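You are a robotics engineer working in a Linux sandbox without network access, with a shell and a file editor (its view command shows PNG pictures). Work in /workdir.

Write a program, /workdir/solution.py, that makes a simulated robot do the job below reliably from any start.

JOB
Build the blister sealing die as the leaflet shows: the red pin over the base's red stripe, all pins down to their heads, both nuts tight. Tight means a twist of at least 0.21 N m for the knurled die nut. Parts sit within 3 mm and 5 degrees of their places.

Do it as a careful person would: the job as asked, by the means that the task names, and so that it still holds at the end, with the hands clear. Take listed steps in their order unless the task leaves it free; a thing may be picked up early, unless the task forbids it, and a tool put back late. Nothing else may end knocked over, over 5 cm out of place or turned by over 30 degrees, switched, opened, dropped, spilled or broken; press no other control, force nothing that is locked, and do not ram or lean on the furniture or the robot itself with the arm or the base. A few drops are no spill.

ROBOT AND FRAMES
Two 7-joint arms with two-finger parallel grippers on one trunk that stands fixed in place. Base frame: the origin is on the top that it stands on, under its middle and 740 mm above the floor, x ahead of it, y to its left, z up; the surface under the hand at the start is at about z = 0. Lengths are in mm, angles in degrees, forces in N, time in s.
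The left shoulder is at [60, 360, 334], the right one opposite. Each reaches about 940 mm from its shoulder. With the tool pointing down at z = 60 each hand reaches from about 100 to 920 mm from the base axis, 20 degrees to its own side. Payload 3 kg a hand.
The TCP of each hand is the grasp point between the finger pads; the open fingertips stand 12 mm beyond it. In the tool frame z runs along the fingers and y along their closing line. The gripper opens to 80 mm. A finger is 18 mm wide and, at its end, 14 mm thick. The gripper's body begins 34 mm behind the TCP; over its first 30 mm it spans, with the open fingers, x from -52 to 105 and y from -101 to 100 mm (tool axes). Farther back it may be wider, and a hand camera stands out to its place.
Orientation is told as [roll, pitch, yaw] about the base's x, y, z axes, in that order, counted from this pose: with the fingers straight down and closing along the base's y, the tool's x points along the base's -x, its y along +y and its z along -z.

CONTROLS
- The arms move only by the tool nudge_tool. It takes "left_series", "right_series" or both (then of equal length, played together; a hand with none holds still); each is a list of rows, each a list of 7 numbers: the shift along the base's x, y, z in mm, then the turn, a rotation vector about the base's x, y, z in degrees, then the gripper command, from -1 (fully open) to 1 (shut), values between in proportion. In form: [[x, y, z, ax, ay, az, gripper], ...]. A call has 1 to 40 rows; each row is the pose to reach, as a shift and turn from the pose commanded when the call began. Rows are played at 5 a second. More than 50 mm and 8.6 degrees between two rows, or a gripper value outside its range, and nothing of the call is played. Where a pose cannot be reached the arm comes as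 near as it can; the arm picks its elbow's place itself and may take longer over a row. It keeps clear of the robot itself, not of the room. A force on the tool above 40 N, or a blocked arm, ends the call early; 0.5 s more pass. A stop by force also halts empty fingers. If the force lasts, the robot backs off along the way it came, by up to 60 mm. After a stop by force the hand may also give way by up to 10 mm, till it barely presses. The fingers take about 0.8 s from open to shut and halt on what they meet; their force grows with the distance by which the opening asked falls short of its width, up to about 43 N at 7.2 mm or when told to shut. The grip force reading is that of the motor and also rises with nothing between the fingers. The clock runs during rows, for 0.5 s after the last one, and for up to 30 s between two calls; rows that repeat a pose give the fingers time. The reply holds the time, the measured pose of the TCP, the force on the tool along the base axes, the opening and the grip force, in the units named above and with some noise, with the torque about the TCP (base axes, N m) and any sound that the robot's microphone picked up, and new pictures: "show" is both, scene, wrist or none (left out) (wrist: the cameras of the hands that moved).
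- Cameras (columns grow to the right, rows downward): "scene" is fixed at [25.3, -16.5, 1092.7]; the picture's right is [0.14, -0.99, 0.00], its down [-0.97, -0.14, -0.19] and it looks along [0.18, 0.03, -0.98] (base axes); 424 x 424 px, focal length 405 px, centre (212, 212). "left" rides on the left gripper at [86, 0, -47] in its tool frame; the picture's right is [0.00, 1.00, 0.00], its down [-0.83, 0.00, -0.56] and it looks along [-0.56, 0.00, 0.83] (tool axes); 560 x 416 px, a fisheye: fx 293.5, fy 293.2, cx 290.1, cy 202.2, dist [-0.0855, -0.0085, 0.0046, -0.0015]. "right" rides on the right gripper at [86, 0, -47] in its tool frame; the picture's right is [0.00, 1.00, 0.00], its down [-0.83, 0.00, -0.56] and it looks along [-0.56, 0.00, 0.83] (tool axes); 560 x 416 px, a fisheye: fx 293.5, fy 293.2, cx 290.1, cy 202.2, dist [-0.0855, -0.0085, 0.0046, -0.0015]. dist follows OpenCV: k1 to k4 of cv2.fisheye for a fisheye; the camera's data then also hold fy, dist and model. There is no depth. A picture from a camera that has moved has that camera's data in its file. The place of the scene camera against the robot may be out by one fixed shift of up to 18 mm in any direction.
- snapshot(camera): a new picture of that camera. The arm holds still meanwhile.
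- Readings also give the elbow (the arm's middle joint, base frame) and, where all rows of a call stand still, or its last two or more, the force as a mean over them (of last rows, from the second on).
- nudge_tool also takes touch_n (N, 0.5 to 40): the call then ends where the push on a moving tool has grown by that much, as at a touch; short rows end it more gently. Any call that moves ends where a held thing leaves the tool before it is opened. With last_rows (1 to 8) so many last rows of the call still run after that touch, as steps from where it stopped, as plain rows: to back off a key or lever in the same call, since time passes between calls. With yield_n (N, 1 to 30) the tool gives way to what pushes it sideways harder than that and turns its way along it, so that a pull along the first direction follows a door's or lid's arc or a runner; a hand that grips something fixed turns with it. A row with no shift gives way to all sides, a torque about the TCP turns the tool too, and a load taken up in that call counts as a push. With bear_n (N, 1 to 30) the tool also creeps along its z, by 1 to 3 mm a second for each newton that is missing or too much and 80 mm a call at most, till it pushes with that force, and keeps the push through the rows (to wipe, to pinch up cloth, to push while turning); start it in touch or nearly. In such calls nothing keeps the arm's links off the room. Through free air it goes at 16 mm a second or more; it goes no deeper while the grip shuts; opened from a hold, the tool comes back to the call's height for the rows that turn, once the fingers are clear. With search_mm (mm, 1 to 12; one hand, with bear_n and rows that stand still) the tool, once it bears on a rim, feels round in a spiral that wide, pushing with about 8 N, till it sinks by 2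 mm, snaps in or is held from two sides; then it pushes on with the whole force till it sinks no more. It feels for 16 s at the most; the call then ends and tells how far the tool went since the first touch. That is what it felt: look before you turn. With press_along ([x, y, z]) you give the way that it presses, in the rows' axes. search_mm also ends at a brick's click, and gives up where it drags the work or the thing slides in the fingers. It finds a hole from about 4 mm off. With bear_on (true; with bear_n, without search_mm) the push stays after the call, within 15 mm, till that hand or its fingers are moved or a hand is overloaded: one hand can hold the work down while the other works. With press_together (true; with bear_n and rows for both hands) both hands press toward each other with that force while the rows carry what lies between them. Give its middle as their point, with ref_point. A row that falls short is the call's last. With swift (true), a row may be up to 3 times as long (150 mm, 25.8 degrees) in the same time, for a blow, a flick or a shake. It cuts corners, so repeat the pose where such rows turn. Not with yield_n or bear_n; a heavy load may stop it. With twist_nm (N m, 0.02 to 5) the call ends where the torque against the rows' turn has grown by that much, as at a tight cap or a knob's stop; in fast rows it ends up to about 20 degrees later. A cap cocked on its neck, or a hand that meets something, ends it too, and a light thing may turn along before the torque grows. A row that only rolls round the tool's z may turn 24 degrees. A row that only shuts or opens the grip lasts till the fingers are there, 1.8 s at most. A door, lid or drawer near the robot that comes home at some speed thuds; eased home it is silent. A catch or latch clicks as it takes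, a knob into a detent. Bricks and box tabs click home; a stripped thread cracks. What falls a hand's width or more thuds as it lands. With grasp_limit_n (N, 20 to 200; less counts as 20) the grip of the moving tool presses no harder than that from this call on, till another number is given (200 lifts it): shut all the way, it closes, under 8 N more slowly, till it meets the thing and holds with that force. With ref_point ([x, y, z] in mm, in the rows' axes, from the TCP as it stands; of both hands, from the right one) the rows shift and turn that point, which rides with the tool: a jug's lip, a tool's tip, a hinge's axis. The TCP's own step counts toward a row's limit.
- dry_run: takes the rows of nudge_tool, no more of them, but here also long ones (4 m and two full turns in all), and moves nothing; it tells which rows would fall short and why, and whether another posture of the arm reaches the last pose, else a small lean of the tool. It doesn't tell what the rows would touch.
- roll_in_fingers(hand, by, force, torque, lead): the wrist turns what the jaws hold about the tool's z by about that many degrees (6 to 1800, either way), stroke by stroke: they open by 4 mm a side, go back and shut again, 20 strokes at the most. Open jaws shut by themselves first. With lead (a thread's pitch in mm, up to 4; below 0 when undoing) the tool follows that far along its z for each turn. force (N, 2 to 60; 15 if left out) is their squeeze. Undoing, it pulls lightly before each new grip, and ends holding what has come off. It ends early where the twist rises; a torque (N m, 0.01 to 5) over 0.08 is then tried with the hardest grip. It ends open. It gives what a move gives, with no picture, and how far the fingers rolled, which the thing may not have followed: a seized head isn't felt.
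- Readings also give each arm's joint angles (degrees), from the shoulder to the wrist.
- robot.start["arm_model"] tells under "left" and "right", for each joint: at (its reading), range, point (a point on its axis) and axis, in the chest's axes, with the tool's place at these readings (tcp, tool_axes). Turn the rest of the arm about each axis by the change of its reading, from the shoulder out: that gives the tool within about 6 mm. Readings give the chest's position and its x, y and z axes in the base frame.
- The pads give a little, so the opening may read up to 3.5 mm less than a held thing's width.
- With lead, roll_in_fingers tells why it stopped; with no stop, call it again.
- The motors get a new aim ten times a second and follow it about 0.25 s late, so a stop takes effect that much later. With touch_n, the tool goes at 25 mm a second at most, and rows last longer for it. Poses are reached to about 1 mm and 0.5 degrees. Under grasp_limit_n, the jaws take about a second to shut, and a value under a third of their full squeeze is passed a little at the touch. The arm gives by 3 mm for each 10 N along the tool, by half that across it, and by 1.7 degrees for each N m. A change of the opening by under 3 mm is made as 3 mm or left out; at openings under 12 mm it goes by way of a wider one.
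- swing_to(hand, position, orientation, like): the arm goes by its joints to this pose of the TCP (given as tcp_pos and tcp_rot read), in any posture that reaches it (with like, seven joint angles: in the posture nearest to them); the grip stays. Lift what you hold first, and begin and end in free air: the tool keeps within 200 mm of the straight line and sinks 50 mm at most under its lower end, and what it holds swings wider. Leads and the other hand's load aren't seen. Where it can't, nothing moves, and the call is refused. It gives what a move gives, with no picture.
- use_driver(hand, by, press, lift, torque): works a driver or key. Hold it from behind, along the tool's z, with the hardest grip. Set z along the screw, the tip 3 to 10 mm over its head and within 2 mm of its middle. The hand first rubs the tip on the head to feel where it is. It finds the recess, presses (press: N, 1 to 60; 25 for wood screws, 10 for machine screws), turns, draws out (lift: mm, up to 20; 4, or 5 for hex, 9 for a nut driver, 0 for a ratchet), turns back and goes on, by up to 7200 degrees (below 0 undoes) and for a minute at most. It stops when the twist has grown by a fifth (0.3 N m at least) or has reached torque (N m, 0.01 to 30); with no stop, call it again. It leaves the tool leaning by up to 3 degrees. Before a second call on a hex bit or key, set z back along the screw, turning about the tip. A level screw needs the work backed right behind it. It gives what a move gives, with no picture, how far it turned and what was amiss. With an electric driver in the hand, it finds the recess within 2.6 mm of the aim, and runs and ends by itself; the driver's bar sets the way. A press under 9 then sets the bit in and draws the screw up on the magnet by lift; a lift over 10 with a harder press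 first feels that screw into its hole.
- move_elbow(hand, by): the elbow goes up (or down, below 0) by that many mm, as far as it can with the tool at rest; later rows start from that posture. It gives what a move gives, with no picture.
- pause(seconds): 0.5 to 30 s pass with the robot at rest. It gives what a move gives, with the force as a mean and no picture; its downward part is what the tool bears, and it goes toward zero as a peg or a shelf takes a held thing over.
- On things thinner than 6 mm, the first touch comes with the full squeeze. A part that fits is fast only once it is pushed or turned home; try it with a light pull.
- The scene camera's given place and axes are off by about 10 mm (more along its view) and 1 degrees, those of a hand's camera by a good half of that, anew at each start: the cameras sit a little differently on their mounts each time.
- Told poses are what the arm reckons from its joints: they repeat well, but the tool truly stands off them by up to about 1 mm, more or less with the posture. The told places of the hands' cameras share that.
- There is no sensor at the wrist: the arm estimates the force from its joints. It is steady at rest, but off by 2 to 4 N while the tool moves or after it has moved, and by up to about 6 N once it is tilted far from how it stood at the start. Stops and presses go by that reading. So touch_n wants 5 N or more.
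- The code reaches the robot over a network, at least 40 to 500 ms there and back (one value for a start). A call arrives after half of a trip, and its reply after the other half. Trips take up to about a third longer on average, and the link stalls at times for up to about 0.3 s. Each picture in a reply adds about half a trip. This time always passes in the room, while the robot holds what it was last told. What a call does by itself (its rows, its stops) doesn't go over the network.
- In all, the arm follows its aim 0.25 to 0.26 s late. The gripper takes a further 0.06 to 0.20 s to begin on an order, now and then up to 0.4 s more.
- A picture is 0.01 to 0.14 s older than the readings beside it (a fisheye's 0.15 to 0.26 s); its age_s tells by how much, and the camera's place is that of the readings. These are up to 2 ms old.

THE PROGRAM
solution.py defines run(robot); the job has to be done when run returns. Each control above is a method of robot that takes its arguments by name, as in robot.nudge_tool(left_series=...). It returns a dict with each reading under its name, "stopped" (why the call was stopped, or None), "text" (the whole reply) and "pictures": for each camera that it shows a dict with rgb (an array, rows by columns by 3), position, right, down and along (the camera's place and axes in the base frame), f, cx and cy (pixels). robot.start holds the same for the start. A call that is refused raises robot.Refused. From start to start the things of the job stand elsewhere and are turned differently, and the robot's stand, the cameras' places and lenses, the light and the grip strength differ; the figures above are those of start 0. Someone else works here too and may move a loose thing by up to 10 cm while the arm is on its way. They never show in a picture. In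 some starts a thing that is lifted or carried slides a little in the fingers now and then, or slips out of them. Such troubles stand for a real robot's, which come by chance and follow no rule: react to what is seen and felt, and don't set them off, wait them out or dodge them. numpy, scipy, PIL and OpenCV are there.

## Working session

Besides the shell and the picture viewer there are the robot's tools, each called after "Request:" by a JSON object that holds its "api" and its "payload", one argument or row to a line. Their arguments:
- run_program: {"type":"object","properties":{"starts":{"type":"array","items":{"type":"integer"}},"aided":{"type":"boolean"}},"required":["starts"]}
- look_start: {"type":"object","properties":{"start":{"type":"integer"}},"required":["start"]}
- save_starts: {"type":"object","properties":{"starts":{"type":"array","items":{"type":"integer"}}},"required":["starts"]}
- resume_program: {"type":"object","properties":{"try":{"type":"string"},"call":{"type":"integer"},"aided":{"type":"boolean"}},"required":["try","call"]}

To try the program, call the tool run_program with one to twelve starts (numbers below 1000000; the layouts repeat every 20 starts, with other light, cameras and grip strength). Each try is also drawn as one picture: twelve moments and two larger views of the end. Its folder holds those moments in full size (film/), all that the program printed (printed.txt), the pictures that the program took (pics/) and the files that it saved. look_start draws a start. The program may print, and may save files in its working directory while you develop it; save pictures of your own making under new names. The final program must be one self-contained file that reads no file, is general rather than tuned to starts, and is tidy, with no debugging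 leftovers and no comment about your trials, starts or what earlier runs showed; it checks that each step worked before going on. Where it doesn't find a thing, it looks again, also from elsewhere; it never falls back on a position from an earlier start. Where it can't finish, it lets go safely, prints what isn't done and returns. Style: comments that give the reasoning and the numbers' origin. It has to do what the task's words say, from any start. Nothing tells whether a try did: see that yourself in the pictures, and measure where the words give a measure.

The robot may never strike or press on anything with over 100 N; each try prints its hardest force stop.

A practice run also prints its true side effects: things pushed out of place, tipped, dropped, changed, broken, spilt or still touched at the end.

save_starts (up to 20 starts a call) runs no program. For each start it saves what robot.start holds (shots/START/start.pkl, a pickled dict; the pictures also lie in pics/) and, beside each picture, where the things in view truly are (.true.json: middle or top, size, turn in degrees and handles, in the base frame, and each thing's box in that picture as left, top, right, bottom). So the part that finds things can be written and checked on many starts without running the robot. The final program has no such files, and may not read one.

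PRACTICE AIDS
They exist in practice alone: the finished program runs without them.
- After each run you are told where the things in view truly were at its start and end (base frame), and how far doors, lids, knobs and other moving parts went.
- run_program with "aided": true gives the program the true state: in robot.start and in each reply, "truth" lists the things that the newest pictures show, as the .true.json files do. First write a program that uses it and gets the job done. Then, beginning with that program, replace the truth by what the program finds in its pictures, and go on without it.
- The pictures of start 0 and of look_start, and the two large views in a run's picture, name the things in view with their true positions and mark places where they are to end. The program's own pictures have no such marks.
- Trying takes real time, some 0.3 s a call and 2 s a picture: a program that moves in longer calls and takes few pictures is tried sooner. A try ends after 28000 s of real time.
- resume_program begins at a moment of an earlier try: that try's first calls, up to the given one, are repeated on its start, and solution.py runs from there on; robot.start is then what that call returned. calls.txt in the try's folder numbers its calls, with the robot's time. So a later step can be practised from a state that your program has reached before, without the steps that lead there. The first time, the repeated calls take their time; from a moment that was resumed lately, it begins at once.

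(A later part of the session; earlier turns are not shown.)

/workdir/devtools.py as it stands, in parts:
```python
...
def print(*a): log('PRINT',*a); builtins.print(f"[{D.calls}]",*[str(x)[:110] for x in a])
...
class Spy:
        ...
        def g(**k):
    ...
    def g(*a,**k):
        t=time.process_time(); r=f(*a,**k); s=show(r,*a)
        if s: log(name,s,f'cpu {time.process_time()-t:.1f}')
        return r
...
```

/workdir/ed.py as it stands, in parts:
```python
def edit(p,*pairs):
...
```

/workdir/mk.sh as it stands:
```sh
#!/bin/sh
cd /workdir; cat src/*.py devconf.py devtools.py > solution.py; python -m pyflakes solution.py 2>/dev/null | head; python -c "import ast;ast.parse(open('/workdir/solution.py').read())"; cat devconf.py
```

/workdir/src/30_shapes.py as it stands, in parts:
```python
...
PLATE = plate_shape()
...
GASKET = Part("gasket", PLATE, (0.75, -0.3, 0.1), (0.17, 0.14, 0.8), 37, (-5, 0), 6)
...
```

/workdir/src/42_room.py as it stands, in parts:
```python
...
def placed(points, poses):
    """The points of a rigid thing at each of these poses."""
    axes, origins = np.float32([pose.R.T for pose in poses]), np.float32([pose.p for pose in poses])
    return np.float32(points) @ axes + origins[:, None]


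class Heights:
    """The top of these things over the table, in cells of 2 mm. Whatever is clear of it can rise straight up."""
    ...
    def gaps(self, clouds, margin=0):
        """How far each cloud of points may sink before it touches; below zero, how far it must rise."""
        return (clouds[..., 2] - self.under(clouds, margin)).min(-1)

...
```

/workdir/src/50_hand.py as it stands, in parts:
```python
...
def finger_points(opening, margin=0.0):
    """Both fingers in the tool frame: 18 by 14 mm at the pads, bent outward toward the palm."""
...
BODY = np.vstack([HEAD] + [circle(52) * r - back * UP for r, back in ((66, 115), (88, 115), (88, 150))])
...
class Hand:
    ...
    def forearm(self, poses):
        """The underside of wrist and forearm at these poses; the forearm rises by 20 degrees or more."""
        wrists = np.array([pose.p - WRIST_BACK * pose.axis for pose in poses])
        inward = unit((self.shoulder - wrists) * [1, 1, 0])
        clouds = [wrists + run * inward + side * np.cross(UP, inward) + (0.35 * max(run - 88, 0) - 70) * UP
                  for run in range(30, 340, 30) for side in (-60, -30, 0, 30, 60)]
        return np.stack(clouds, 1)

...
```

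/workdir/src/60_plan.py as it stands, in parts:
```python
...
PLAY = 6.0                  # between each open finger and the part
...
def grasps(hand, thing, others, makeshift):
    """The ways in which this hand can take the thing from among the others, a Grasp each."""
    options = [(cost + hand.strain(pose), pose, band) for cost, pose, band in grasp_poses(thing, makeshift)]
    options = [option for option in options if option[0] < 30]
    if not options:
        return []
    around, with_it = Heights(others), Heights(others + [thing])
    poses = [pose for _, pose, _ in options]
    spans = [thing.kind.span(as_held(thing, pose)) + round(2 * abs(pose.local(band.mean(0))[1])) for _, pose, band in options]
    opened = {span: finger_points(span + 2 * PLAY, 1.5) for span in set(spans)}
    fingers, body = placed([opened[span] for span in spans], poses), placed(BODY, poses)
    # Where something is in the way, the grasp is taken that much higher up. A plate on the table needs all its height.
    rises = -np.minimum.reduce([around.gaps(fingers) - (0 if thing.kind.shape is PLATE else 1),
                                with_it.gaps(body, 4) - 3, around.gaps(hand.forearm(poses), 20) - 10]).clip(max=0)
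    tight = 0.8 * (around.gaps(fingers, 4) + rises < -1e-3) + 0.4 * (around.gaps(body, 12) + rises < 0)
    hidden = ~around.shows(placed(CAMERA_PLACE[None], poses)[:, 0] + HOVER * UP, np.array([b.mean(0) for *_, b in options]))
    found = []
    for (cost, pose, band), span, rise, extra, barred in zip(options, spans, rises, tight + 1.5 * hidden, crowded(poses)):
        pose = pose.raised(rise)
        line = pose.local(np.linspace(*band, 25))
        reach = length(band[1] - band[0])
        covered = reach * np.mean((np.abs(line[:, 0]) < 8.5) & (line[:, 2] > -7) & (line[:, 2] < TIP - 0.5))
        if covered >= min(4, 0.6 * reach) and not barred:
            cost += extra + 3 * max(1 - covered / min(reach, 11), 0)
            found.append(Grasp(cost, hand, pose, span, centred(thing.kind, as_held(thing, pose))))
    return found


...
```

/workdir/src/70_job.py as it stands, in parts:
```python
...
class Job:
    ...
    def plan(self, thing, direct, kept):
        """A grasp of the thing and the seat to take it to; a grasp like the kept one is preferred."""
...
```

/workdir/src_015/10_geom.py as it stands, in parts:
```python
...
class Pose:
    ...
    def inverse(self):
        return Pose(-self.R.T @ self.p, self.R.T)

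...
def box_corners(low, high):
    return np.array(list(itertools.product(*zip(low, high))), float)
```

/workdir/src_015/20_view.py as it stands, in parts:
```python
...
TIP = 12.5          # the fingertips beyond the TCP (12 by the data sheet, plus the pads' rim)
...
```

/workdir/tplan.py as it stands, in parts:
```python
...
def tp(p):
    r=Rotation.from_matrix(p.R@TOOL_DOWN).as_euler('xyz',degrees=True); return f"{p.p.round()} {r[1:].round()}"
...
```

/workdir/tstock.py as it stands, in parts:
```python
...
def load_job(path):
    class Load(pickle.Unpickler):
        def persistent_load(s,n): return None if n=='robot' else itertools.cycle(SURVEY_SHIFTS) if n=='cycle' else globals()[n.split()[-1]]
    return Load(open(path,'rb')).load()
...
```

```bash
cd /workdir && for s in 4 15 12 14 1; do echo "== $s"; ls runs/019_start$s | grep state | sed 's/state_//;s/.pkl//' | sort -t_ -k3,3n -k2,2n | tr '\n' ' '; echo; grep -n "PRINT\|FORCED" runs/019_start$s/log.txt | cut -c1-130; done; cat lg.sh; df -h /workdir | tail -1
```

```text
== 4
recover_187 recover_357 recover_426 recover_488 recover_549 recover_609 recover_670 recover_732 next_action_76 next_action_103 next_action_131 next_action_166 next_action_247 next_action_278 next_action_307 next_action_340 next_action_417 next_action_488 next_action_549 next_action_609 next_action_670 next_action_732 next_action_793 
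153:[187 289s] PRINT the gasket slipped out of the fingers
288:[356 538s] FORCED DROP brass pin
290:[357 542s] PRINT the brass pin slipped out of the fingers
333:[426 667s] PRINT the brass pin is not where it was seen
372:[488 754s] PRINT no way was found to take a brass pin
410:[549 865s] PRINT no way was found to take a brass pin
447:[609 977s] PRINT no way was found to take a brass pin
485:[670 1093s] PRINT no way was found to take a brass pin
524:[732 1207s] PRINT no way was found to take a brass pin
568:[802 1339s] PRINT the brass pin is not where it was seen
572:[805 1346s] PRINT Not done: a brass pin is not fitted; a red pin is not fitted; a nut is not fitted; a nut is not fitted
== 15
recover_89 recover_173 recover_350 recover_421 recover_496 recover_571 recover_643 recover_715 recover_787 next_action_75 next_action_156 next_action_233 next_action_266 next_action_299 next_action_328 next_action_411 next_action_483 next_action_558 next_action_633 next_action_705 next_action_777 next_action_849 
64:[89 160s] PRINT the spacer slipped out of the fingers
128:[172 305s] FORCED DROP spacer
130:[173 309s] PRINT the spacer slipped out of the fingers
279:[349 611s] FORCED DROP gasket
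281:[350 614s] PRINT the gasket slipped out of the fingers
331:[421 730s] PRINT no way was found to take a gasket
385:[496 854s] PRINT no way was found to take a gasket
439:[571 984s] PRINT no way was found to take a gasket
490:[643 1112s] PRINT no way was found to take a gasket
541:[715 1234s] PRINT no way was found to take a gasket
592:[787 1356s] PRINT no way was found to take a gasket
643:[859 1476s] PRINT no way was found to take a gasket
646:[861 1482s] PRINT Not done: a gasket is not fitted; a brass pin is not fitted; a brass pin is not fitted; a brass pin is not f
== 12
recover_110 recover_217 recover_293 recover_377 recover_457 recover_631 recover_789 recover_849 recover_910 recover_982 recover_1044 recover_1105 recover_1166 next_action_75 next_action_102 next_action_170 next_action_199 next_action_277 next_action_354 next_action_440 next_action_519 next_action_552 next_action_585 next_action_614 next_action_691 next_action_745 next_action_772 next_action_849 next_action_910 next_action_971 next_action_1044 next_action_1105 next_action_1166 next_action_1228 
82:[110 169s] PRINT the spacer is not where it was seen
164:[216 338s] FORCED DROP brass pin
166:[217 342s] PRINT the brass pin slipped out of the fingers
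218:[292 483s] FORCED DROP brass pin
220:[293 486s] PRINT the brass pin slipped out of the fingers
280:[376 653s] FORCED DROP brass pin
282:[377 655s] PRINT the brass pin slipped out of the fingers
338:[456 775s] FORCED DROP cavity plate
340:[457 777s] PRINT the cavity plate slipped out of the fingers
483:[630 1082s] FORCED DROP brass pin
485:[631 1085s] PRINT the brass pin slipped out of the fingers
599:[788 1309s] FORCED DROP brass pin
601:[789 1314s] PRINT the brass pin slipped out of the fingers
638:[849 1395s] PRINT no way was found to take a brass pin
676:[910 1501s] PRINT no way was found to take a brass pin
722:[982 1644s] PRINT the brass pin is not where it was seen
761:[1044 1731s] PRINT no way was found to take a brass pin
799:[1105 1848s] PRINT no way was found to take a brass pin
837:[1166 1965s] PRINT no way was found to take a brass pin
876:[1228 2080s] PRINT no way was found to take a brass pin
880:[1231 2114s] PRINT Not done: a brass pin is not fitted; a red pin is not fitted; a nut is not fitted; a nut is not fitted
== 14
recover_243 recover_330 recover_401 recover_471 recover_542 recover_613 recover_684 recover_746 next_action_75 next_action_108 next_action_138 next_action_168 next_action_200 next_action_227 next_action_303 next_action_330 next_action_393 next_action_462 next_action_534 next_action_604 next_action_675 next_action_746 next_action_808 
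201:[242 390s] FORCED DROP brass pin
203:[243 396s] PRINT the brass pin slipped out of the fingers
265:[330 542s] PRINT no way was found to take a brass pin
313:[401 685s] PRINT the brass pin is not where it was seen
360:[471 812s] PRINT the brass pin is not where it was seen
408:[542 944s] PRINT the brass pin is not where it was seen
456:[613 1070s] PRINT the brass pin is not where it was seen
504:[684 1192s] PRINT the brass pin is not where it was seen
546:[746 1290s] PRINT no way was found to take a brass pin
592:[815 1432s] PRINT the brass pin is not where it was seen
596:[818 1442s] PRINT Not done: a brass pin is not fitted; a red pin is not fitted; a nut is not fitted; a nut is not fitted
== 1
recover_183 recover_258 recover_319 recover_380 recover_441 recover_503 recover_564 next_action_75 next_action_107 next_action_135 next_action_170 next_action_231 next_action_319 next_action_380 next_action_441 next_action_503 next_action_564 next_action_625 
151:[183 300s] PRINT the left arm was held up: out of reach
210:[257 422s] FORCED DROP gasket
212:[258 426s] PRINT the gasket slipped out of the fingers
251:[319 513s] PRINT no loose gasket is in sight
290:[380 616s] PRINT no loose gasket is in sight
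329:[441 724s] PRINT no loose gasket is in sight
369:[503 827s] PRINT no loose gasket is in sight
408:[564 928s] PRINT no loose gasket is in sight
447:[625 1032s] PRINT no loose gasket is in sight
451:[628 1058s] PRINT Not done: a gasket is not fitted; a brass pin is not fitted; a brass pin is not fitted; a brass pin is not f
#!/bin/sh
# lg.sh run from to : compact log between call numbers
awk -v a=$2 -v b=$3 'match($0,/^\[[0-9]+/){n=substr($0,2,RLENGTH-1)+0} n>=a&&n<=b' runs/$1/log.txt | sed -E 's/stopped in row/row/; s/the force on the tool//; s/ stops so far.*//; s/ cpu [0-9.]+//; s/\((left|right) hand\)://; s/changed by as much.*/touch/; s/ Tz [-0-9.]+//; s/ q [-0-9,]+//; s/nudge //; s/ [0-9]+s\]/]/; s/ +/ /g; s/\[ /[/g; s/; the commanded.*//; s/head pan, tilt.*//' | cut -c1-${4:-200}
/dev/vda        252G  3.2G   78G   4% /
```

```bash
cd /workdir && cat > devconf.py <<'E'

DROP_P={}; MAX_DROPS=6; TIGHTEN=True; SEED=1; FRUITLESS=1; RESUME=('019_start4','recover',357)
E
./mk.sh
```

```text
DROP_P={}; MAX_DROPS=6; TIGHTEN=True; SEED=1; FRUITLESS=1; RESUME=('019_start4','recover',357)
```

Request:
{"api": "resume_program", "payload": {
  "try": "019_start4",
  "call": 357,
  "aided": true
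}}

```text
start 4: the program ran to its end; ended at 2070 s after 886 calls; force stops 0; side effects: none; picture: runs/021_start4/film.png
truly, at the start (base frame, mm): brown cavity plate middle [280.0, 355.0, 21.0], turned -90.0 degrees; orange sealing gasket middle [280.0, -315.0, 19.0], turned -90.0 degrees; brass guide pin middle [407.0, 2.0, 18.0], turned -75.0 degrees; brass guide pin middle [375.0, 75.0, 18.0], turned 119.0 degrees; red stop pin middle [162.0, 232.0, 18.0], turned 31.0 degrees; die spacer middle [405.0, -211.0, 18.0], turned -89.0 degrees; die spacer middle [406.0, -261.0, 18.0], turned -89.0 degrees; knurled die nut middle [407.0, -311.0, 12.0], turned -89.0 degrees; knurled die nut middle [408.0, -366.0, 12.0], turned -89.0 degrees; leaflet middle [572.0, 106.0, 133.0], turned -78.0 degrees; die parts tray middle [406.0, -291.0, 6.0], turned -89.0 degrees
truly, at the end (base frame, mm): brown cavity plate middle [281.0, -315.0, 21.0], turned -90.0 degrees; orange sealing gasket middle [281.0, -315.0, 29.0], turned -90.0 degrees; brass guide pin middle [291.0, 23.0, 18.0], turned -85.0 degrees; brass guide pin middle [428.0, -19.0, 18.0], turned -59.0 degrees; brass guide pin middle [433.0, -95.0, 18.0], turned 180.0 degrees; red stop pin middle [162.0, 232.0, 18.0], turned 31.0 degrees; die spacer middle [300.0, -97.0, 26.0], turned -106.0 degrees; die spacer middle [299.0, 138.0, 26.0], turned -51.0 degrees; knurled die nut middle [407.0, -311.0, 12.0], turned -89.0 degrees; knurled die nut middle [408.0, -366.0, 12.0], turned -89.0 degrees
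[72] the brass pin is not where it was seen
[134] no way was found to take a brass pin
[195] no way was found to take a brass pin
[329] the left arm was held up: out of reach
[396] the cavity plate is not where it was seen
[457] the die is taken apart as far as it can be
[518] no loose cavity plate is in sight
[579] the die is taken apart as far as it can be
[639] no loose cavity plate is in sight
[701] no loose cavity plate is in sight
[762] no loose cavity plate is in sight
[823] no loose cavity plate is in sight
[883] no loose cavity plate is in sight
[886] Not done: a cavity plate is not fitted; a gasket is not fitted; a brass pin is not fitted; a brass pin is not
```

```bash
cd /workdir; ./lg.sh 021_start4 195 400 190 | grep -v "^ " | head -150
```

```text
[195] find_turned brass pin 0.40@[290 23 18]/90 0.37@[349 -26 30]/0 0.34@[246 439 10]/123 0.32@[311 437 15]/117 0.27@[355 53 27]/21 0.26@[310 255 18]/101
[195] find_turned red pin 0.85@[161 232 19]/0
[195] find_turned nut 0.86@[409 -366 12]/0 0.81@[407 -311 13]/0
[195] take_stock 
[195] STATE next_action
[195] PRINT no way was found to take a brass pin
[195] STATE recover
[197] r 20 [325.4 -14.3 256. ] [0.1 18.8 94.7] F [-1.9 1. 0.5] w 80.0 
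[198] r 20 [286.2 21.1 190.2] [0.2 9.8 -170.7] F [-0.7 0.6 0.9] w 80.0 
[202] r 19 [286.7 21.7 190.3] [-0.2 9.8 104.4] F [-0.2 -0.3 -0.6] w 80.0 
[206] r 18 [287. 21. 190.1] [0. 10. 18.9] F [0.5 0.2 0.2] w 80.0 
[210] r 5 [350. 21.1 171. ] [-0.1 25.1 -0.1] F [-1.8 0.6 -1. ] w 80.0 
[214] r 14 [301.9 17.2 190.1] [0.1 9.8 -55.2] F [0. 1.5 -1.4] w 80.0 
[218] r 12 [302.1 21. 130.4] [0.2 0. -0.1] F [0.1 1.5 1. ] w 80.0 
[222] r 13 [301.5 24.7 191.1] [-0.2 10. 54.9] F [-0.3 2. -0.5] w 80.0 
[226] r 8 [297.1 52.7 221.2] [0. 19.9 94.9] F [-0.8 0.1 -0.6] w 80.0 
[228] fit_seated brass pin n=5 0.12 off [-1.7 1.6 0.2] tilt 0.7 truth [291. 23. 18.] tilt 90 yaw -85.0 ERR [-37.3 -0.2 37.9]
[228] fit_seated brass pin n=5 0.47 off [0.2 0.2 -0.7] tilt 0.4 truth [344. -19. 55.] tilt 0 yaw -165.0 ERR [-0. 0.3 -0. ]
[228] fit_seated brass pin n=5 0.50 off [0.9 1. -0.7] tilt 1.4 truth [344. 61. 55.] tilt 0 yaw -45.0 ERR [0.1 0.9 -0. ]
[230] r 20 [465.1 -254.3 334.9] [0.1 9. 26.9] F [0. 2.2 -1.8] w 80.0 
[231] r 8 [459.5 -389.9 380.5] [0. 4.7 -0.3] F [0. 1.6 -1.3] w 80.0 
[235] r 5 [399.6 -479.6 320.9] [0. 28. -0.2] F [0.9 0.6 -0.9] w 80.0 
[239] r 20 [379.8 -89.8 320.2] [-0.1 27.9 -0.2] F [-0.2 0. -1.8] w 80.0 
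[242] r 20 [419.9 -469.3 395.1] [0.3 7. 0.2] F [0.6 2.3 -0.7] w 80.0 
[243] r 7 [369.7 -560.5 420.5] [0.2 -0.1 -0.1] F [-0.6 2.1 -1.2] w 80.0 
[244] swing r 0 [369.9 -560.3 420.3] [0.1 -0.1 -0.1] F [-0.5 2.3 -1.3] w 80.0 
[246] l 16 [460.4 319.9 380. ] [-0.2 4.8 -0.2] F [1.9 0.9 0.3] w 80.0 
[250] l 5 [399.8 400.2 319.6] [-0.5 27.8 0.1] F [0.1 -0.2 -0.7] w 80.0 
[254] l 18 [380. 29.8 319.8] [-0.1 27.9 0.2] F [1.5 0.9 -0.9] w 80.0 
[256] find_turned brass pin 0.40@[291 23 18]/90 0.33@[364 75 10]/23 0.28@[247 438 6]/90 0.26@[312 -235 15]/93 0.26@[248 -231 9]/90 0.26@[313 431 16]/120
[256] find_turned red pin 0.81@[161 233 18]/0
[256] find_turned nut 0.88@[409 -366 12]/0 0.86@[407 -311 13]/0
[256] take_stock 
[256] STATE next_action
[257] within_reach PLAN brass pin at [343.9 -18.6 37. ] tilt 0.4 yaw -89.9 -> left cost 0.0+0.0 grasp [344. -18.8 70.5] rpy [0. 0. -105.] place [434. -94. 33.5] rpy [-0. -0.3 -120.1] short 0
[258] l 20 [350.6 -13.5 192.1] [0. 1.4 -99.9] F [2. 1.2 1. ] w 80.0 
[259] l 1 [344. -18.9 184.3] [0. 0.1 -104.8] F [1.6 0.5 0.7] w 80.0 
[262] l 2 [344.5 -19.4 115.1] [0.1 0. -104.8] F [1.2 0.7 -0.7] w 80.0 
[264] fit_seated brass pin n=2 0.50 off [0.5 0.9 0.9] tilt 0.4 truth [344. -19. 55.] tilt 0 yaw -165.0 ERR [-0.3 0.6 1.2]
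[265] within_reach PLAN brass pin at [343.6 -18.4 38.2] tilt 0.4 yaw -90.1 -> left cost -0.6+0.0 grasp [343.7 -18.4 71.7] rpy [0. 0. -105.] place [434. -94. 33.5] rpy [-0. 0.1 -119.9] short 
[266] l 1 [343.7 -19. 116.2] [0.1 0. -104.8] F [2.2 1. -1. ] w 23.7 
[267] l 1 {'grasp_limit_n': 200} [343.7 -19. 116.2] [0.1 0. -104.8] F [2.2 0.9 -1.3] w 23.7 
[268] l 1 [343.5 -19.4 103.5] [0.1 0. -104.8] F [1.9 0.6 -0.1] w 23.7 
[269] l 8 {'touch_n': 7} [343.9 -18.7 71.4] [0.1 0. -104.8] F [1.3 -0.9 1.3] w 23.7 
[270] l 1 {'grasp_limit_n': 200} [343.8 -18.5 71. ] [0.1 0. -104.8] F [1.3 -0.6 1. ] w 11.3 
[271] l 3 [343.9 -18.5 91.4] [-0.4 0. -104.8] F [1.6 0. -2.5] w 11.3 
[272] l 1 [343.5 -18.2 112.7] [-0.3 0. -104.8] F [2.8 0. 0. ] w 11.3 
[273] l 4 [434.2 -94.2 97. ] [-0.2 0.2 -119.6] F [0.9 1.7 -0.9] w 11.3 
[274] l 2 [433.4 -94.1 52.4] [-0.2 0.2 -119.5] F [0.6 -0.2 -0.7] w 11.3 
[276] fit_held brass pin change [-0.3 -0. 0.2] 0.3deg; world [433.2 -94. 19.9] tilt 0.3 yaw -104.8 truth [433. -94. 37.] tilt 0 yaw 180.0 ERR [0.3 0. 0.9]
[277] l 1 [433.5 -94. 44.9] [-0.2 0.2 -119.5] F [0.8 0.4 -1.6] w 11.3 
[278] l 2 [433.8 -93.8 37.4] [-0.2 0.2 -119.5] F [1.4 0.9 -0.4] w 11.3 
[279] l 3 {'touch_n': 6} [434.1 -94.4 33.9] [-0.2 0.2 -119.5] F [1. 0.9 1.5] w 11.3 STOP row 3 touch
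[279] lower brass pin ok=True over seat [-0.1 -0.4 1. ]
[280] l 1 {'grasp_limit_n': 200} [434.2 -94.4 33.8] [-0.2 0.2 -119.5] F [1. 0.8 1. ] w 24.3 
[281] l 3 [434. -94.2 53.9] [-0.2 0.2 -119.5] F [1.4 -0.4 -1.5] w 24.3 
[282] l 1 [433.8 -93.9 79.2] [-0.2 0.2 -119.5] F [2. 1.7 -0.6] w 24.3 
[282] STATE next_action
[283] within_reach PLAN brass pin at [344.4 62.2 37. ] tilt 1.4 yaw -89.9 -> left cost 0.0+0.0 grasp [343.9 61.8 70.5] rpy [0. 0. -90.] place [428.1 -17.9 33.5] rpy [0. -0.9 -120.1] short 0.
[284] l 6 [343.9 61.5 185.9] [0. -0.5 -90. ] F [2.2 0.1 -1.2] w 80.0 
[287] l 2 [344. 61.3 116.3] [-0.1 -0.1 -90. ] F [1.6 0.9 -0.2] w 80.0 
[289] fit_seated brass pin n=2 0.47 off [0.5 1.1 0.8] tilt 0.0 truth [344. 61. 55.] tilt 0 yaw -45.0 ERR [-0.4 0.8 1.2]
[290] within_reach PLAN brass pin at [343.6 61.8 38.2] tilt 0.0 yaw -90.1 -> left cost -0.6+0.0 grasp [343.6 61.8 71.7] rpy [0. 0. -90.] place [428. -18. 33.5] rpy [0. -0. -119.9] short 0.0 
[291] l 1 [344.1 61.9 117.2] [-0.1 -0.1 -90. ] F [1.8 1.6 -0.4] w 24.1 
[292] l 1 {'grasp_limit_n': 200} [344.1 61.9 117.2] [-0.1 -0.1 -90. ] F [2. 1.6 -0.5] w 24.1 
[293] l 1 [343.6 62. 103.8] [-0.1 -0.1 -90.1] F [1.7 0.8 0.2] w 24.1 
[294] l 8 {'touch_n': 7} [343.8 61.5 71.7] [-0.1 -0.1 -90. ] F [1.4 0.8 -0.9] w 24.1 
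[295] l 1 {'grasp_limit_n': 200} [343.7 61.5 71.7] [-0.1 -0.1 -90. ] F [1.2 0.9 -0.6] w 11.1 
[296] l 3 [343.2 61.6 91.4] [-0.1 -0.1 -90.1] F [1.5 0.5 -0.9] w 10.9 
[297] l 1 [343.7 61.8 114.3] [-0.1 -0.1 -90. ] F [1.8 -0.2 -2.2] w 11.3 
[298] l 7 [427.9 -18.1 98.5] [-0.3 -0.1 -119.7] F [-0.6 1.9 -0.9] w 11.3 
[299] l 2 [428.2 -18.6 53.6] [-0.3 -0.1 -119.6] F [1.3 0.4 -1.7] w 11.3 
[301] fit_held brass pin change [-0.4 -0.1 0.2] 0.3deg; world [427.9 -18.2 20. ] tilt 0.5 yaw -119.7 truth [428. -19. 37.] tilt 0 yaw -59.0 ERR [0.1 0.8 1. ]
[302] l 1 [427.9 -18.2 45.5] [-0.4 -0.1 -119.6] F [-0.2 0.4 -0.6] w 11.3 
[303] l 2 [427.7 -18.3 39. ] [-0.4 -0.1 -119.7] F [1.6 0.3 -0.7] w 11.3 
[304] l 3 {'touch_n': 6} [428. -18.5 35.1] [-0.4 -0.1 -119.6] F [1.1 0. -0.6] w 11.3 STOP row 3 touch
[304] lower brass pin ok=True over seat [-0.3 -0.4 1.4]
[305] l 1 {'grasp_limit_n': 200} [428. -18.5 35.1] [-0.4 -0.1 -119.6] F [1.5 0.2 -0.9] w 24.3 
[306] l 3 [428.4 -18.3 55.4] [-0.3 -0.1 -119.7] F [-0.5 0.9 -1.4] w 24.3 
[307] l 1 [428. -17.5 79.8] [-0.3 -0.1 -119.6] F [0.1 0.1 -1.4] w 24.3 
[307] STATE next_action
[308] within_reach PLAN gasket at [299.1 20.8 55.4] tilt 0.0 yaw -90.1 -> left cost 0.0+0.1 grasp [336.6 20.7 61.4] rpy [0. 0. -90.1] place [317.8 -314.5 27.2] rpy [0.4 -0. -89.7] short 0.0 
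[309] l 8 [336. 20.7 176.6] [-0.1 -0.4 -89.9] F [0.4 0.9 -1.7] w 80.0 
[312] l 2 [336.8 20.7 106.5] [-0.1 -0.1 -90. ] F [1.9 0.8 -1.4] w 80.0 
[314] fit_plate gasket 0.94 [299.4 21.1 55.8] tilt 0.1 yaw -89.9 truth [300. 21. 55.5] tilt 0 yaw -90.0 ERR [-0.6 0.1 0.3]
[315] within_reach PLAN gasket at [299.4 21.1 55.8] tilt 0.1 yaw -89.9 -> left cost -0.6+0.1 grasp [336.9 21.2 61.8] rpy [0. 0. -89.9] place [317.8 -314.5 27.2] rpy [0.4 0.1 -89.7] short 0.0
[316] l 1 [337.1 20.8 106.6] [-0.2 -0.1 -89.9] F [1.8 0.7 -1.2] w 49.0 
[317] l 1 {'grasp_limit_n': 200} [337.1 20.8 106.6] [-0.2 -0.1 -89.9] F [1.9 0.5 -1.4] w 49.0 
[318] l 1 [336.9 21.3 93.4] [-0.2 -0.1 -89.9] F [1.2 1. 0.7] w 49.0 
[319] l 8 {'touch_n': 7} [337.2 21. 61.6] [-0.2 -0.1 -89.9] F [2.1 0.6 -0.4] w 49.0 
[320] l 1 {'grasp_limit_n': 200} [337.1 20.9 61.6] [-0.2 -0.1 -90. ] F [1.5 0.6 0. ] w 36.7 
[321] l 3 [336.7 21.3 81.9] [0.1 -0.1 -89.9] F [0.4 -0.8 -5.3] w 36.7 
[322] l 1 [336.5 21.7 107.2] [0. -0.1 -89.9] F [1. 0.9 -6. ] w 36.7 
[323] l 10 [318.8 -313.6 79.9] [0.1 0. -89.8] F [1.1 0.8 -4.9] w 36.7 
[324] l 2 [317.8 -314.7 47.1] [0.1 -0.1 -90. ] F [1.5 -0.1 -4.7] w 36.7 
[326] fit_held gasket change [-0.1 0. 0.3] 0.1deg; world [280.4 -314.3 41. ] tilt 0.2 yaw -90.0 truth [281. -315. 40.5] tilt 0 yaw -90.0 ERR [-0.6 0.7 0.5]
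[327] l 1 [318.4 -314.2 38.9] [0.2 0. -89.4] F [1. 1.7 -5.1] w 36.7 
[328] l 2 [318.8 -315.3 37.7] [-0.3 -0.1 -89.5] F [1.6 4.1 4.7] w 36.7 
[329] l 3 [318.6 -316.2 37.6] [0.1 -0.2 -89.5] F [2.6 4.5 14.2] w 36.7 
[329] PRINT the left arm was held up: out of reach
[329] STATE recover
[330] l 2 [316.5 -313.4 70. ] [0.6 0.2 -89.5] F [0.5 0.2 -7.6] w 36.7 
[331] l 3 [319.3 -316.3 82.9] [0.3 -0.1 -90. ] F [2.2 0.4 -5.9] w 36.7 
[332] l 1 [319. -314.8 83.7] [0.3 -0.1 -90. ] F [2.4 0.4 -6.1] w 36.7 
[333] l 2 [318.4 -315.7 48.7] [0.3 -0.1 -90. ] F [0.6 0.1 -5.2] w 36.7 
[335] fit_held gasket change [0.1 -0.1 -0.2] 0.2deg; world [280.6 -315.1 42.3] tilt 0.3 yaw -90.1 truth [281. -316. 41.5] tilt 0 yaw -90.0 ERR [-0.4 0.9 0.8]
[336] l 1 [318.3 -315. 40.3] [0.6 -0.1 -90.1] F [1.3 1.1 -6.1] w 36.7 
[337] l 2 [318.6 -315.4 37.5] [0.3 -0.1 -90.1] F [2.1 2.6 3.3] w 36.7 
[338] l 3 [318.7 -315.6 37.5] [0.3 -0.2 -90. ] F [0.8 4.9 12.3] w 36.7 
[339] l 10 {'touch_n': 6} [318.2 -314.6 37.7] [0.3 -0.1 -89.6] F [2.1 0.8 -4.4] w 36.8 STOP row 2 touch
[340] l 1 {'grasp_limit_n': 200} [317.3 -314.3 37.5] [0.8 -0.4 -89.6] F [1.3 0.9 -0.2] w 48.8 
[341] l 3 [317.2 -314.2 57.4] [0.8 -0.4 -89.6] F [1.2 0.9 -1.2] w 48.8 
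[342] l 1 [317.1 -314. 82.3] [0.8 -0.3 -89.6] F [1.4 0.4 -2.1] w 48.8 
[344] l 14 [348.3 21.8 169.4] [0.6 25.1 0.9] F [0.2 -0.1 -0.5] w 79.7 
[348] l 14 [300.5 26. 189.5] [0.7 10.2 55.6] F [1.3 1.2 0.8] w 79.7 
[352] l 12 [300.4 21.7 130.2] [0.5 0.4 0.4] F [1.3 0.5 0.1] w 79.7 
[356] l 13 [300. 18.8 189.6] [0.7 10.2 -54.4] F [0.6 -0.4 -2. ] w 79.7 
[360] l 8 [295.5 -8.4 219.5] [0.7 20.2 -94.6] F [0.3 -0.1 -1.3] w 79.7 
[362] fit_seated gasket n=5 0.07 off [-1.1 2.3 -7.4] tilt 9.1 truth [281. -315. 31.5] tilt 0 yaw -90.0 ERR [17. 338.1 16.5]
[364] l 20 [419.1 261.6 379.4] [0.5 4.9 0.8] F [1.1 0. -0.8] w 79.7 
[368] l 5 [358.2 341.4 319.8] [0.4 28. 0.6] F [0.9 1.2 0.2] w 79.7 
[372] l 18 [338.5 -28.8 319.6] [0.8 28. 0.6] F [0.2 1.1 -0.5] w 79.7 
[375] l 20 [454.5 385.9 382.3] [0.5 10.6 0.4] F [0.5 1. -0.3] w 79.7 
[376] l 12 [368.8 561. 419.8] [0.4 0.5 0.5] F [2.1 0.7 -0.6] w 79.7 
[377] swing l 0 [369.5 559.9 420.2] [0. -0.2 0.1] F [1.7 0.5 0.3] w 79.7 
[379] r 16 [419.9 -329.6 379.7] [-0.1 5. -0.1] F [-0.5 -1.5 -1.3] w 80.0 
[383] r 6 [359.4 -420.1 319.3] [0.2 28.2 0.1] F [1.1 2.1 -0.3] w 80.0 
[387] r 20 [339.9 -29.6 319.1] [0. 28.2 0.1] F [-0.5 0.8 -1.2] w 80.0 
[389] find_plate gasket [281.1 -314.7 32.2] tilt 0.3 yaw -89.5 truth [281. -315. 31.5] tilt 0 yaw -90.0 ERR [0.1 0.3 0.7]
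[389] find_turned brass pin 0.80@[427 -19 18]/0 0.73@[434 -95 18]/0 0.53@[290 23 22]/107 0.27@[315 430 19]/127 0.23@[249 432 9]/90
[389] find_turned red pin 0.81@[161 232 19]/0
[389] find_turned nut 0.86@[408 -366 13]/0 0.81@[407 -311 13]/0
[389] take_stock 
[389] STATE next_action
[390] within_reach PLAN cavity plate at [299.6 21.2 50.7] tilt 0.0 yaw -89.9 -> right cost 0.0+0.2 grasp [337.1 21.2 51.2] rpy [0. -5. 90.1] place [316.8 355.2 26.8] rpy [-0.5 -4.7 90. ] sho
[391] r 18 [337.5 21.7 165.8] [0.1 -5.2 90. ] F [-1.1 1.8 1.1] w 80.0 
[394] r 2 [336.7 21.7 96.2] [-0.1 -5. 89.9] F [-0.9 1.3 1. ] w 80.0 
[396] fit_plate cavity plate 0.10 [298. 23.7 49. ] tilt 1.8 yaw 90.4 truth [281. -315. 26.] tilt 0 yaw -90.0 ERR [17. 338.7 23. ]
[396] PRINT the cavity plate is not where it was seen
[396] STATE recover
[398] r 20 [298.8 21.2 189.6] [0.1 10. -172.2] F [-1.8 1. -0.6] w 80.0 
```

View /workdir/runs/021_start4/film.png

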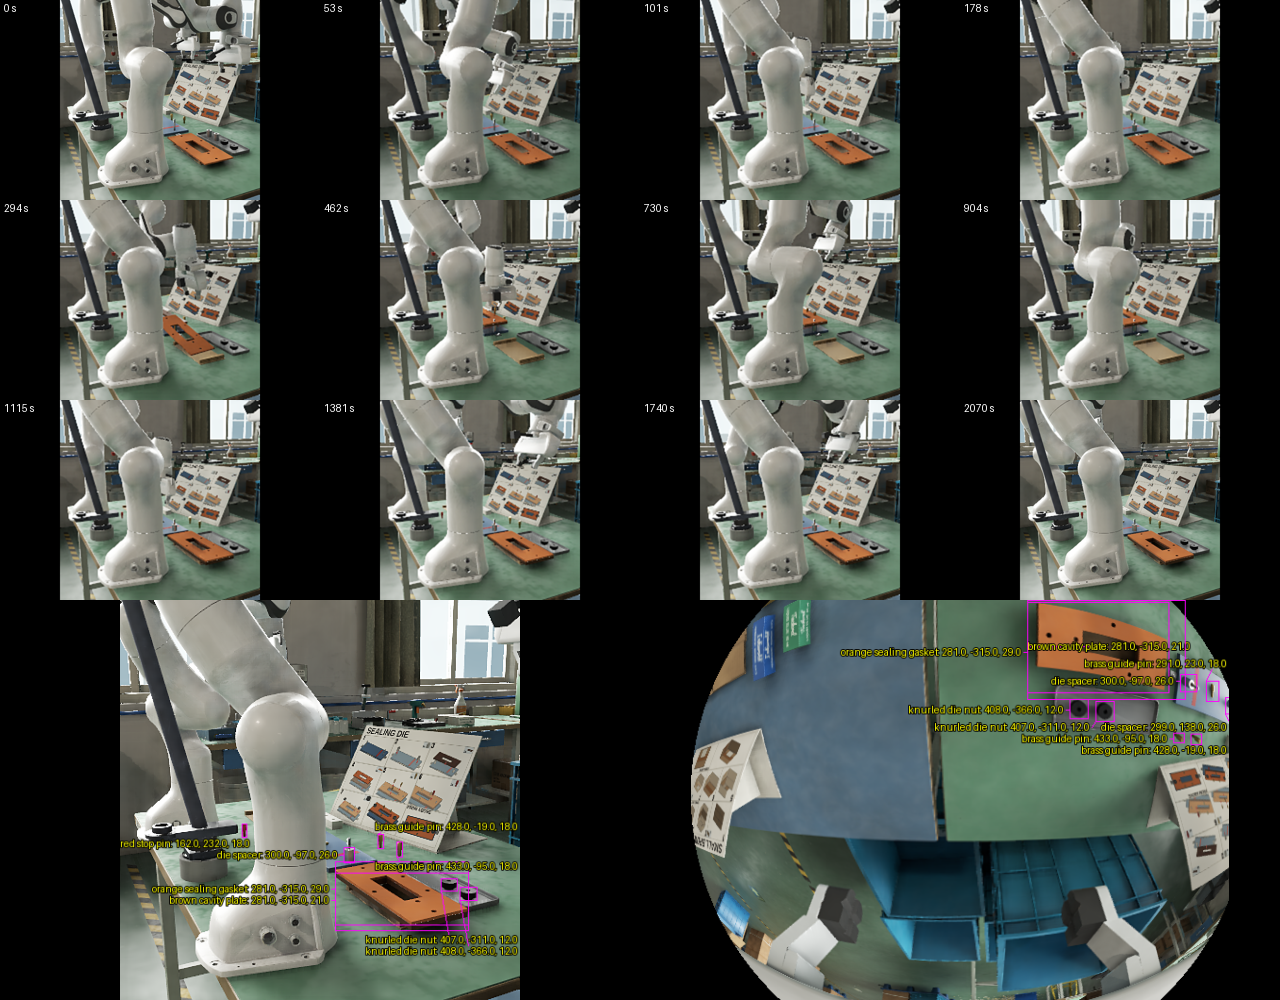

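```bash
cd /workdir && cat tst.py; ls runs/021_start4 | grep state | tr '\n' ' '; ./lg.sh 021_start4 0 140 200 | grep -v "^\[[0-9]*\] [lr] \|swing" | head -90
```

```text
# tst.py run call [x y z az tilt]: plan the next part from a saved state
from tstock import *
from tplan import tp
for arg in sys.argv[1:]:
    run,n,*o=arg.split(); j=load_job(f'runs/{run}/state_next_action_{n}.pkl')
    def wr(t,*plan): j.last=plan; return True
    j.within_reach=wr; k=j.open_seats()[0].kind; j.forget_shunned()
    if o:
        x,y,z,az,tilt=map(float,o); ax=turn(UP,az)@turn([0,1,0],tilt)@UP; th=Thing(k,Pose(vec(x,y,z)-ax*k.shape.height/2,shortest_turn(UP,ax))) if k.shape is not PLATE else Thing(k,Pose(vec(x,y,z),turn(UP,az)))
        j.loose=[t for t in j.loose if t.kind is not k]+[th]
    else: th=next(t for t in j.loose if t.kind is k)
    t0=time.time()
    try: j.plan(th,True,None); g,s,p=j.last; print(arg,k.name,g.hand.side,f"{g.cost:.1f}+{p.cost:.1f} span {g.span} {tp(g.pose)} -> {tp(p.part@g.held.inverse())} {'' if s.on_base else 'REST'} {time.time()-t0:.1f}s")
    except Trouble as e: print(arg,e)
state_next_action_134.pkl state_next_action_195.pkl state_next_action_256.pkl state_next_action_282.pkl state_next_action_307.pkl state_next_action_389.pkl state_next_action_457.pkl state_next_action_518.pkl state_next_action_579.pkl state_next_action_60.pkl state_next_action_639.pkl state_next_action_701.pkl state_next_action_762.pkl state_next_action_823.pkl state_next_action_883.pkl state_recover_0.pkl state_recover_134.pkl state_recover_195.pkl state_recover_329.pkl state_recover_396.pkl state_recover_457.pkl state_recover_518.pkl state_recover_579.pkl state_recover_639.pkl state_recover_701.pkl state_recover_72.pkl state_recover_762.pkl state_recover_823.pkl [0] STATE recover
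[32] fit_seated brass pin n=5 0.13 off [-1.7 1.1 0.7] tilt 0.8 truth [291. 23. 18.] tilt 90 yaw -85.0 ERR [-37.4 -0.7 38.3]
[32] fit_seated brass pin n=5 0.52 off [0.3 -0. -0.5] tilt 0.3 truth [344. -19. 55.] tilt 0 yaw -165.0 ERR [-0.2 0.3 0.2]
[32] fit_seated brass pin n=5 0.47 off [0.7 0.7 -0.5] tilt 0.8 truth [344. 61. 55.] tilt 0 yaw -45.0 ERR [0. 0.8 0.2]
[60] find_turned brass pin 0.32@[350 70 30]/0 0.24@[312 -231 7]/102 0.24@[258 -238 12]/120 0.22@[312 437 9]/90
[60] find_turned red pin 0.83@[161 233 18]/0
[60] find_turned nut 0.88@[408 -366 13]/0 0.85@[407 -311 13]/0
[60] take_stock 
 leaflet [481. 87.7 0. ] tilt 0.0 yaw -78.4
 tray [404.2 -290.3 12. ] tilt 0.0 yaw -88.7
 rack [408.5 270.9 30. ] tilt 0.0 yaw -90.0
 base [299.3 21. 12.5] tilt 0.0 yaw -90.0
 brass pin [294.4 -230.1 10.4] tilt 102.4 az -2 yaw 178.1
 red pin [160.9 232.5 0.5] tilt 0.0 yaw 0.0
 nut [406.9 -310.9 5.4] tilt 0.0 yaw 0.0
 nut [408.1 -365.9 5.2] tilt 0.0 yaw 0.0
 
[60] STATE next_action
[64] within_reach PLAN brass pin at [294.4 -230.1 10.4] tilt 102.4 az -2 yaw 178.1 -> right cost 7.4+0.5 grasp [315.2 -226. 18.3] rpy [0. -10. 132.7] place [535.7 -215.6 16.6] rpy [-12.2 7. 88.5] shor
[72] PRINT the brass pin is not where it was seen
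[72] STATE recover
[105] fit_seated brass pin n=5 0.12 off [-1.8 1.5 0.3] tilt 0.8 truth [291. 23. 18.] tilt 90 yaw -85.0 ERR [-37.5 -0.4 38. ]
[105] fit_seated brass pin n=5 0.45 off [0.2 0.3 -0.5] tilt 0.2 truth [344. -19. 55.] tilt 0 yaw -165.0 ERR [-0.1 0.5 0.2]
[105] fit_seated brass pin n=5 0.50 off [1. 1.2 -0.6] tilt 1.5 truth [344. 61. 55.] tilt 0 yaw -45.0 ERR [0.2 1.2 0.1]
[134] find_turned brass pin 0.42@[291 23 18]/90 0.31@[359 -31 26]/31 0.29@[350 71 30]/0 0.28@[312 439 6]/90 0.25@[250 252 18]/105 0.25@[315 251 18]/119
[134] find_turned red pin 0.81@[161 232 19]/0
[134] find_turned nut 0.88@[408 -366 13]/0 0.81@[407 -311 13]/0
[134] take_stock 
 leaflet [481. 87.7 0. ] tilt 0.0 yaw -78.4
 tray [407. -289.9 12. ] tilt 0.0 yaw 91.5
 rack [409.5 269.8 30. ] tilt 0.0 yaw -90.0
 base [299.3 21. 12.5] tilt 0.0 yaw -90.0
 brass pin [308.5 24.7 18.3] tilt 90.0 az -175 yaw -84.7
 red pin [161. 232.4 0.9] tilt 0.0 yaw 0.0
 nut [406.9 -310.7 4.9] tilt 0.0 yaw 0.0
 nut [408.5 -365.6 4.6] tilt 0.0 yaw 0.0
 
[134] STATE next_action
[134] PRINT no way was found to take a brass pin
[134] STATE recover
```

```bash
cd /workdir && wc -l runs/021_start4/calls.txt && sed -n '1,2p;306,308p;662,666p' runs/021_start4/calls.txt | cut -c1-150; cat ed.py
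```

```text
1243 runs/021_start4/calls.txt
1 1.4 s nudge_tool
2 2.9 s nudge_tool
306 469.5 s pause
307 469.6 s snapshot
308 475.1 s nudge_tool
662 1058.0 s nudge_tool
663 1059.2 s nudge_tool
664 1060.1 s nudge_tool
665 1061.2 s dry_run
666 1063.6 s nudge_tool
def edit(p,*pairs):
    p='/workdir/'+p; s=open(p).read()
    for a,b in pairs:
        if isinstance(a,tuple):
            assert s.count(a[0])==1,(s.count(a[0]),a[0]); i=s.index(a[0]); j=s.index(a[1],i); s=s[:i]+b+s[j:]
        else:
            assert s.count(a)==1,(s.count(a),a); s=s.replace(a,b)
    open(p,'w').write(s)
```

```bash
cd /workdir && python - <<'E'
from ed import edit
edit('src/60_plan.py',
("""    around, with_it = Heights(others), Heights(others + [thing])
""","""    # The fingertips keep 1 mm over all things; but a plate on the bare table needs all its height.
    around, with_it = Heights(others, least=-1 if thing.kind.shape is PLATE else 0), Heights(others + [thing])
"""),
("""    opened = {span: finger_points(span + 2 * PLAY, 1.5) for span in set(spans)}
    fingers, body = placed([opened[span] for span in spans], poses), placed(BODY, poses)
    # Where something is in the way, the grasp is taken that much higher up. A plate on the table needs all its height.
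    rises = -np.minimum.reduce([around.gaps(fingers) - (0 if thing.kind.shape is PLATE else 1),
                                with_it.gaps(body, 4) - 3, around.gaps(hand.forearm(poses), 20) - 10]).clip(max=0)
""","""    shut_tips = box_corners((-8, -0.4, TIP), (8, 0.4, TIP))[::2]      # they must not catch what lies underneath
    jaws = {span: np.vstack([finger_points(span + 2 * PLAY, 1.5), shut_tips * [1, span, 1]]) for span in set(spans)}
    fingers, body = placed([jaws[span] for span in spans], poses), placed(BODY, poses)
    # Where something is in the way, the grasp is taken that much higher up.
    rises = -np.minimum.reduce([around.gaps(fingers) - 1, with_it.gaps(body, 4) - 3,
                                around.gaps(hand.forearm(poses), 20) - 10]).clip(max=0)
"""))
E
sed -n 1,40p tstock.py | cut -c1-200; ./mk.sh >/dev/null; cat > /tmp/t.py <<'E'
import sys; sys.path.insert(0,'/workdir')
from tstock import *
from tplan import tp
j=load_job('runs/021_start4/state_next_action_307.pkl')
def wr(t,*plan): j.last=plan; return True
j.within_reach=wr
seat=[s for s in j.built if s.kind is GASKET][0]; th=j.built.pop(seat); j.loose.append(th)
print(th.pose.p,[t.pose.p for t in j.built.values()])
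j.plan(th,False,None); g,s,p=j.last; print(g.cost,tp(g.pose),tp(p.part@g.held.inverse()))
E
python /tmp/t.py
```

```text
# tstock.py part nparts [filter]: replay take_stock of recorded recoveries
from rv import *
import sys,builtins
NAMED={n:v for n,v in globals().items() if isinstance(v,(Kind,Slab,Turned))}
def load_job(path):
    class Load(pickle.Unpickler):
        def persistent_load(s,n): return None if n=='robot' else itertools.cycle(SURVEY_SHIFTS) if n=='cycle' else globals()[n.split()[-1]]
    return Load(open(path,'rb')).load()
def states(run,name): return sorted(int(p.split('_')[-1][:-4]) for p in glob.glob(f'/workdir/runs/{run}/state_{name}_*.pkl'))
def kind_of(t):
    n=t['name']
    return BRASS_PIN if 'brass' in n else RED_PIN if 'red stop' in n else DIE_NUT if 'nut' in n else DIE_SPACER if 'spacer' in n else GASKET if 'gasket' in n else CAVITY_PLATE if 'cavity' in n else No
def cases(pattern):
    for d in sorted(glob.glob('/workdir/runs/'+pattern)):
        run=os.path.basename(d); nxt=states(run,'next_action'); txt=open(d+'/log.txt').read()
        for n in states(run,'recover'):
            m=[k for k in nxt if k>n]
            if m and re.search(rf'\[{n} \d+s\] PRINT the [a-z ]+ slipped',txt): yield run,n,m[0]
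if __name__=='__main__':
  part,parts=int(sys.argv[1]),int(sys.argv[2]); _ft=find_turned; FOUND={}
  def find_turned(plan,kind,*a):
    FOUND[kind]=r=_ft(plan,kind,*a); return r
  import dev; dev.find_turned=find_turned
  for i,(run,n,m) in enumerate(cases(sys.argv[3] if len(sys.argv)>3 else '0[12][0-9]_start*')):
    if i%parts!=part: continue
    job=load_job(f'runs/{run}/state_recover_{n}.pkl'); after=load_job(f'runs/{run}/state_next_action_{m}.pkl')
    job.built={job.seats[after.seats.index(s)]:t for s,t in after.built.items()}
    job.fixtures[PAPER]=load_job(f"runs/{run}/state_next_action_{states(run,'next_action')[0]}.pkl").fixtures[PAPER]; leaf=job.fixtures[PAPER].pose
    V=views(run,n,m); t0=time.process_time(); FOUND.clear(); job.take_stock(V); cpu=time.process_time()-t0
    T=[t for t in truth_of(V) if kind_of(t)]; out=[]
    if length(job.fixtures[PAPER].pose.p-leaf.p)>8: out.append(f'leaflet {job.fixtures[PAPER].pose.p}')
    used=[]
    for t in T:
        k=kind_of(t); c=vec(t['centre'])
        if any(b.kind is k and length((b.middle-c)[:2])<6 and abs(b.middle[2]-c[2])<9 for b in job.built.values()): continue
        c[2]+=-k.band[0]/2 if k.shape is PLATE else 0
        L=[l for l in job.loose if l.kind is k]; l=min(L,key=lambda l:length(l.middle-c)) if L else None
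        sc=[s for s,f in FOUND.get(k,[]) if length(f.middle-c)<15]
        false=max([s for s,f in FOUND.get(k,[]) if all(length(f.middle-vec(u['centre']))>15 for u in T)]+[0])
        tilt=t.get('tilt') or 0
[299.07  20.77  55.38] [array([298.93, -97.23,  12.38]), array([299.2 , 138.77,  12.38]), array([299.58,  21.15,  50.69])]
1.0807969322447386 [337.  21.  64.] [  0. -90.] [ 318. -314.   30.] [ -0. -90.]
```

```bash
cd /workdir && cat > devconf.py <<'E'

DROP_P={}; MAX_DROPS=6; TIGHTEN=True; SEED=1; FRUITLESS=1; RESUME=('021_start4','next_action',307)
E
./mk.sh
```

```text
DROP_P={}; MAX_DROPS=6; TIGHTEN=True; SEED=1; FRUITLESS=1; RESUME=('021_start4','next_action',307)
```

Request:
{"api": "resume_program", "payload": {
  "try": "021_start4",
  "call": 664,
  "aided": true
}}

```text
start 4: the program ran to its end; ended at 2446 s after 731 calls; force stops 0; side effects: none; picture: runs/022_start4/film.png
truly, at the start (base frame, mm): brown cavity plate middle [280.0, 355.0, 21.0], turned -90.0 degrees; orange sealing gasket middle [280.0, -315.0, 19.0], turned -90.0 degrees; brass guide pin middle [407.0, 2.0, 18.0], turned -75.0 degrees; brass guide pin middle [375.0, 75.0, 18.0], turned 119.0 degrees; red stop pin middle [162.0, 232.0, 18.0], turned 31.0 degrees; die spacer middle [405.0, -211.0, 18.0], turned -89.0 degrees; die spacer middle [406.0, -261.0, 18.0], turned -89.0 degrees; knurled die nut middle [407.0, -311.0, 12.0], turned -89.0 degrees; knurled die nut middle [408.0, -366.0, 12.0], turned -89.0 degrees; leaflet middle [572.0, 106.0, 133.0], turned -78.0 degrees; die parts tray middle [406.0, -291.0, 6.0], turned -89.0 degrees
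truly, at the end (base frame, mm): brown cavity plate middle [300.0, 20.0, 45.0], turned -90.0 degrees; orange sealing gasket middle [300.0, 21.0, 53.0], turned -90.0 degrees; brass guide pin middle [344.0, -19.0, 55.0], turned -162.0 degrees; brass guide pin middle [343.0, 61.0, 55.0], turned -44.0 degrees; brass guide pin middle [255.0, 21.0, 55.0], turned 179.0 degrees; red stop pin middle [300.0, -51.0, 55.0], turned 32.0 degrees; die spacer middle [300.0, -97.0, 26.0], turned -106.0 degrees; knurled die nut middle [300.0, -98.0, 63.0], turned 25.0 degrees; knurled die nut middle [300.0, 138.0, 63.0], turned 125.0 degrees
[56] the die is taken apart as far as it can be
[127] the brass pin is not where it was seen
[443] the nut slipped out of the fingers
[731] The die is built and both nuts are tight.
```

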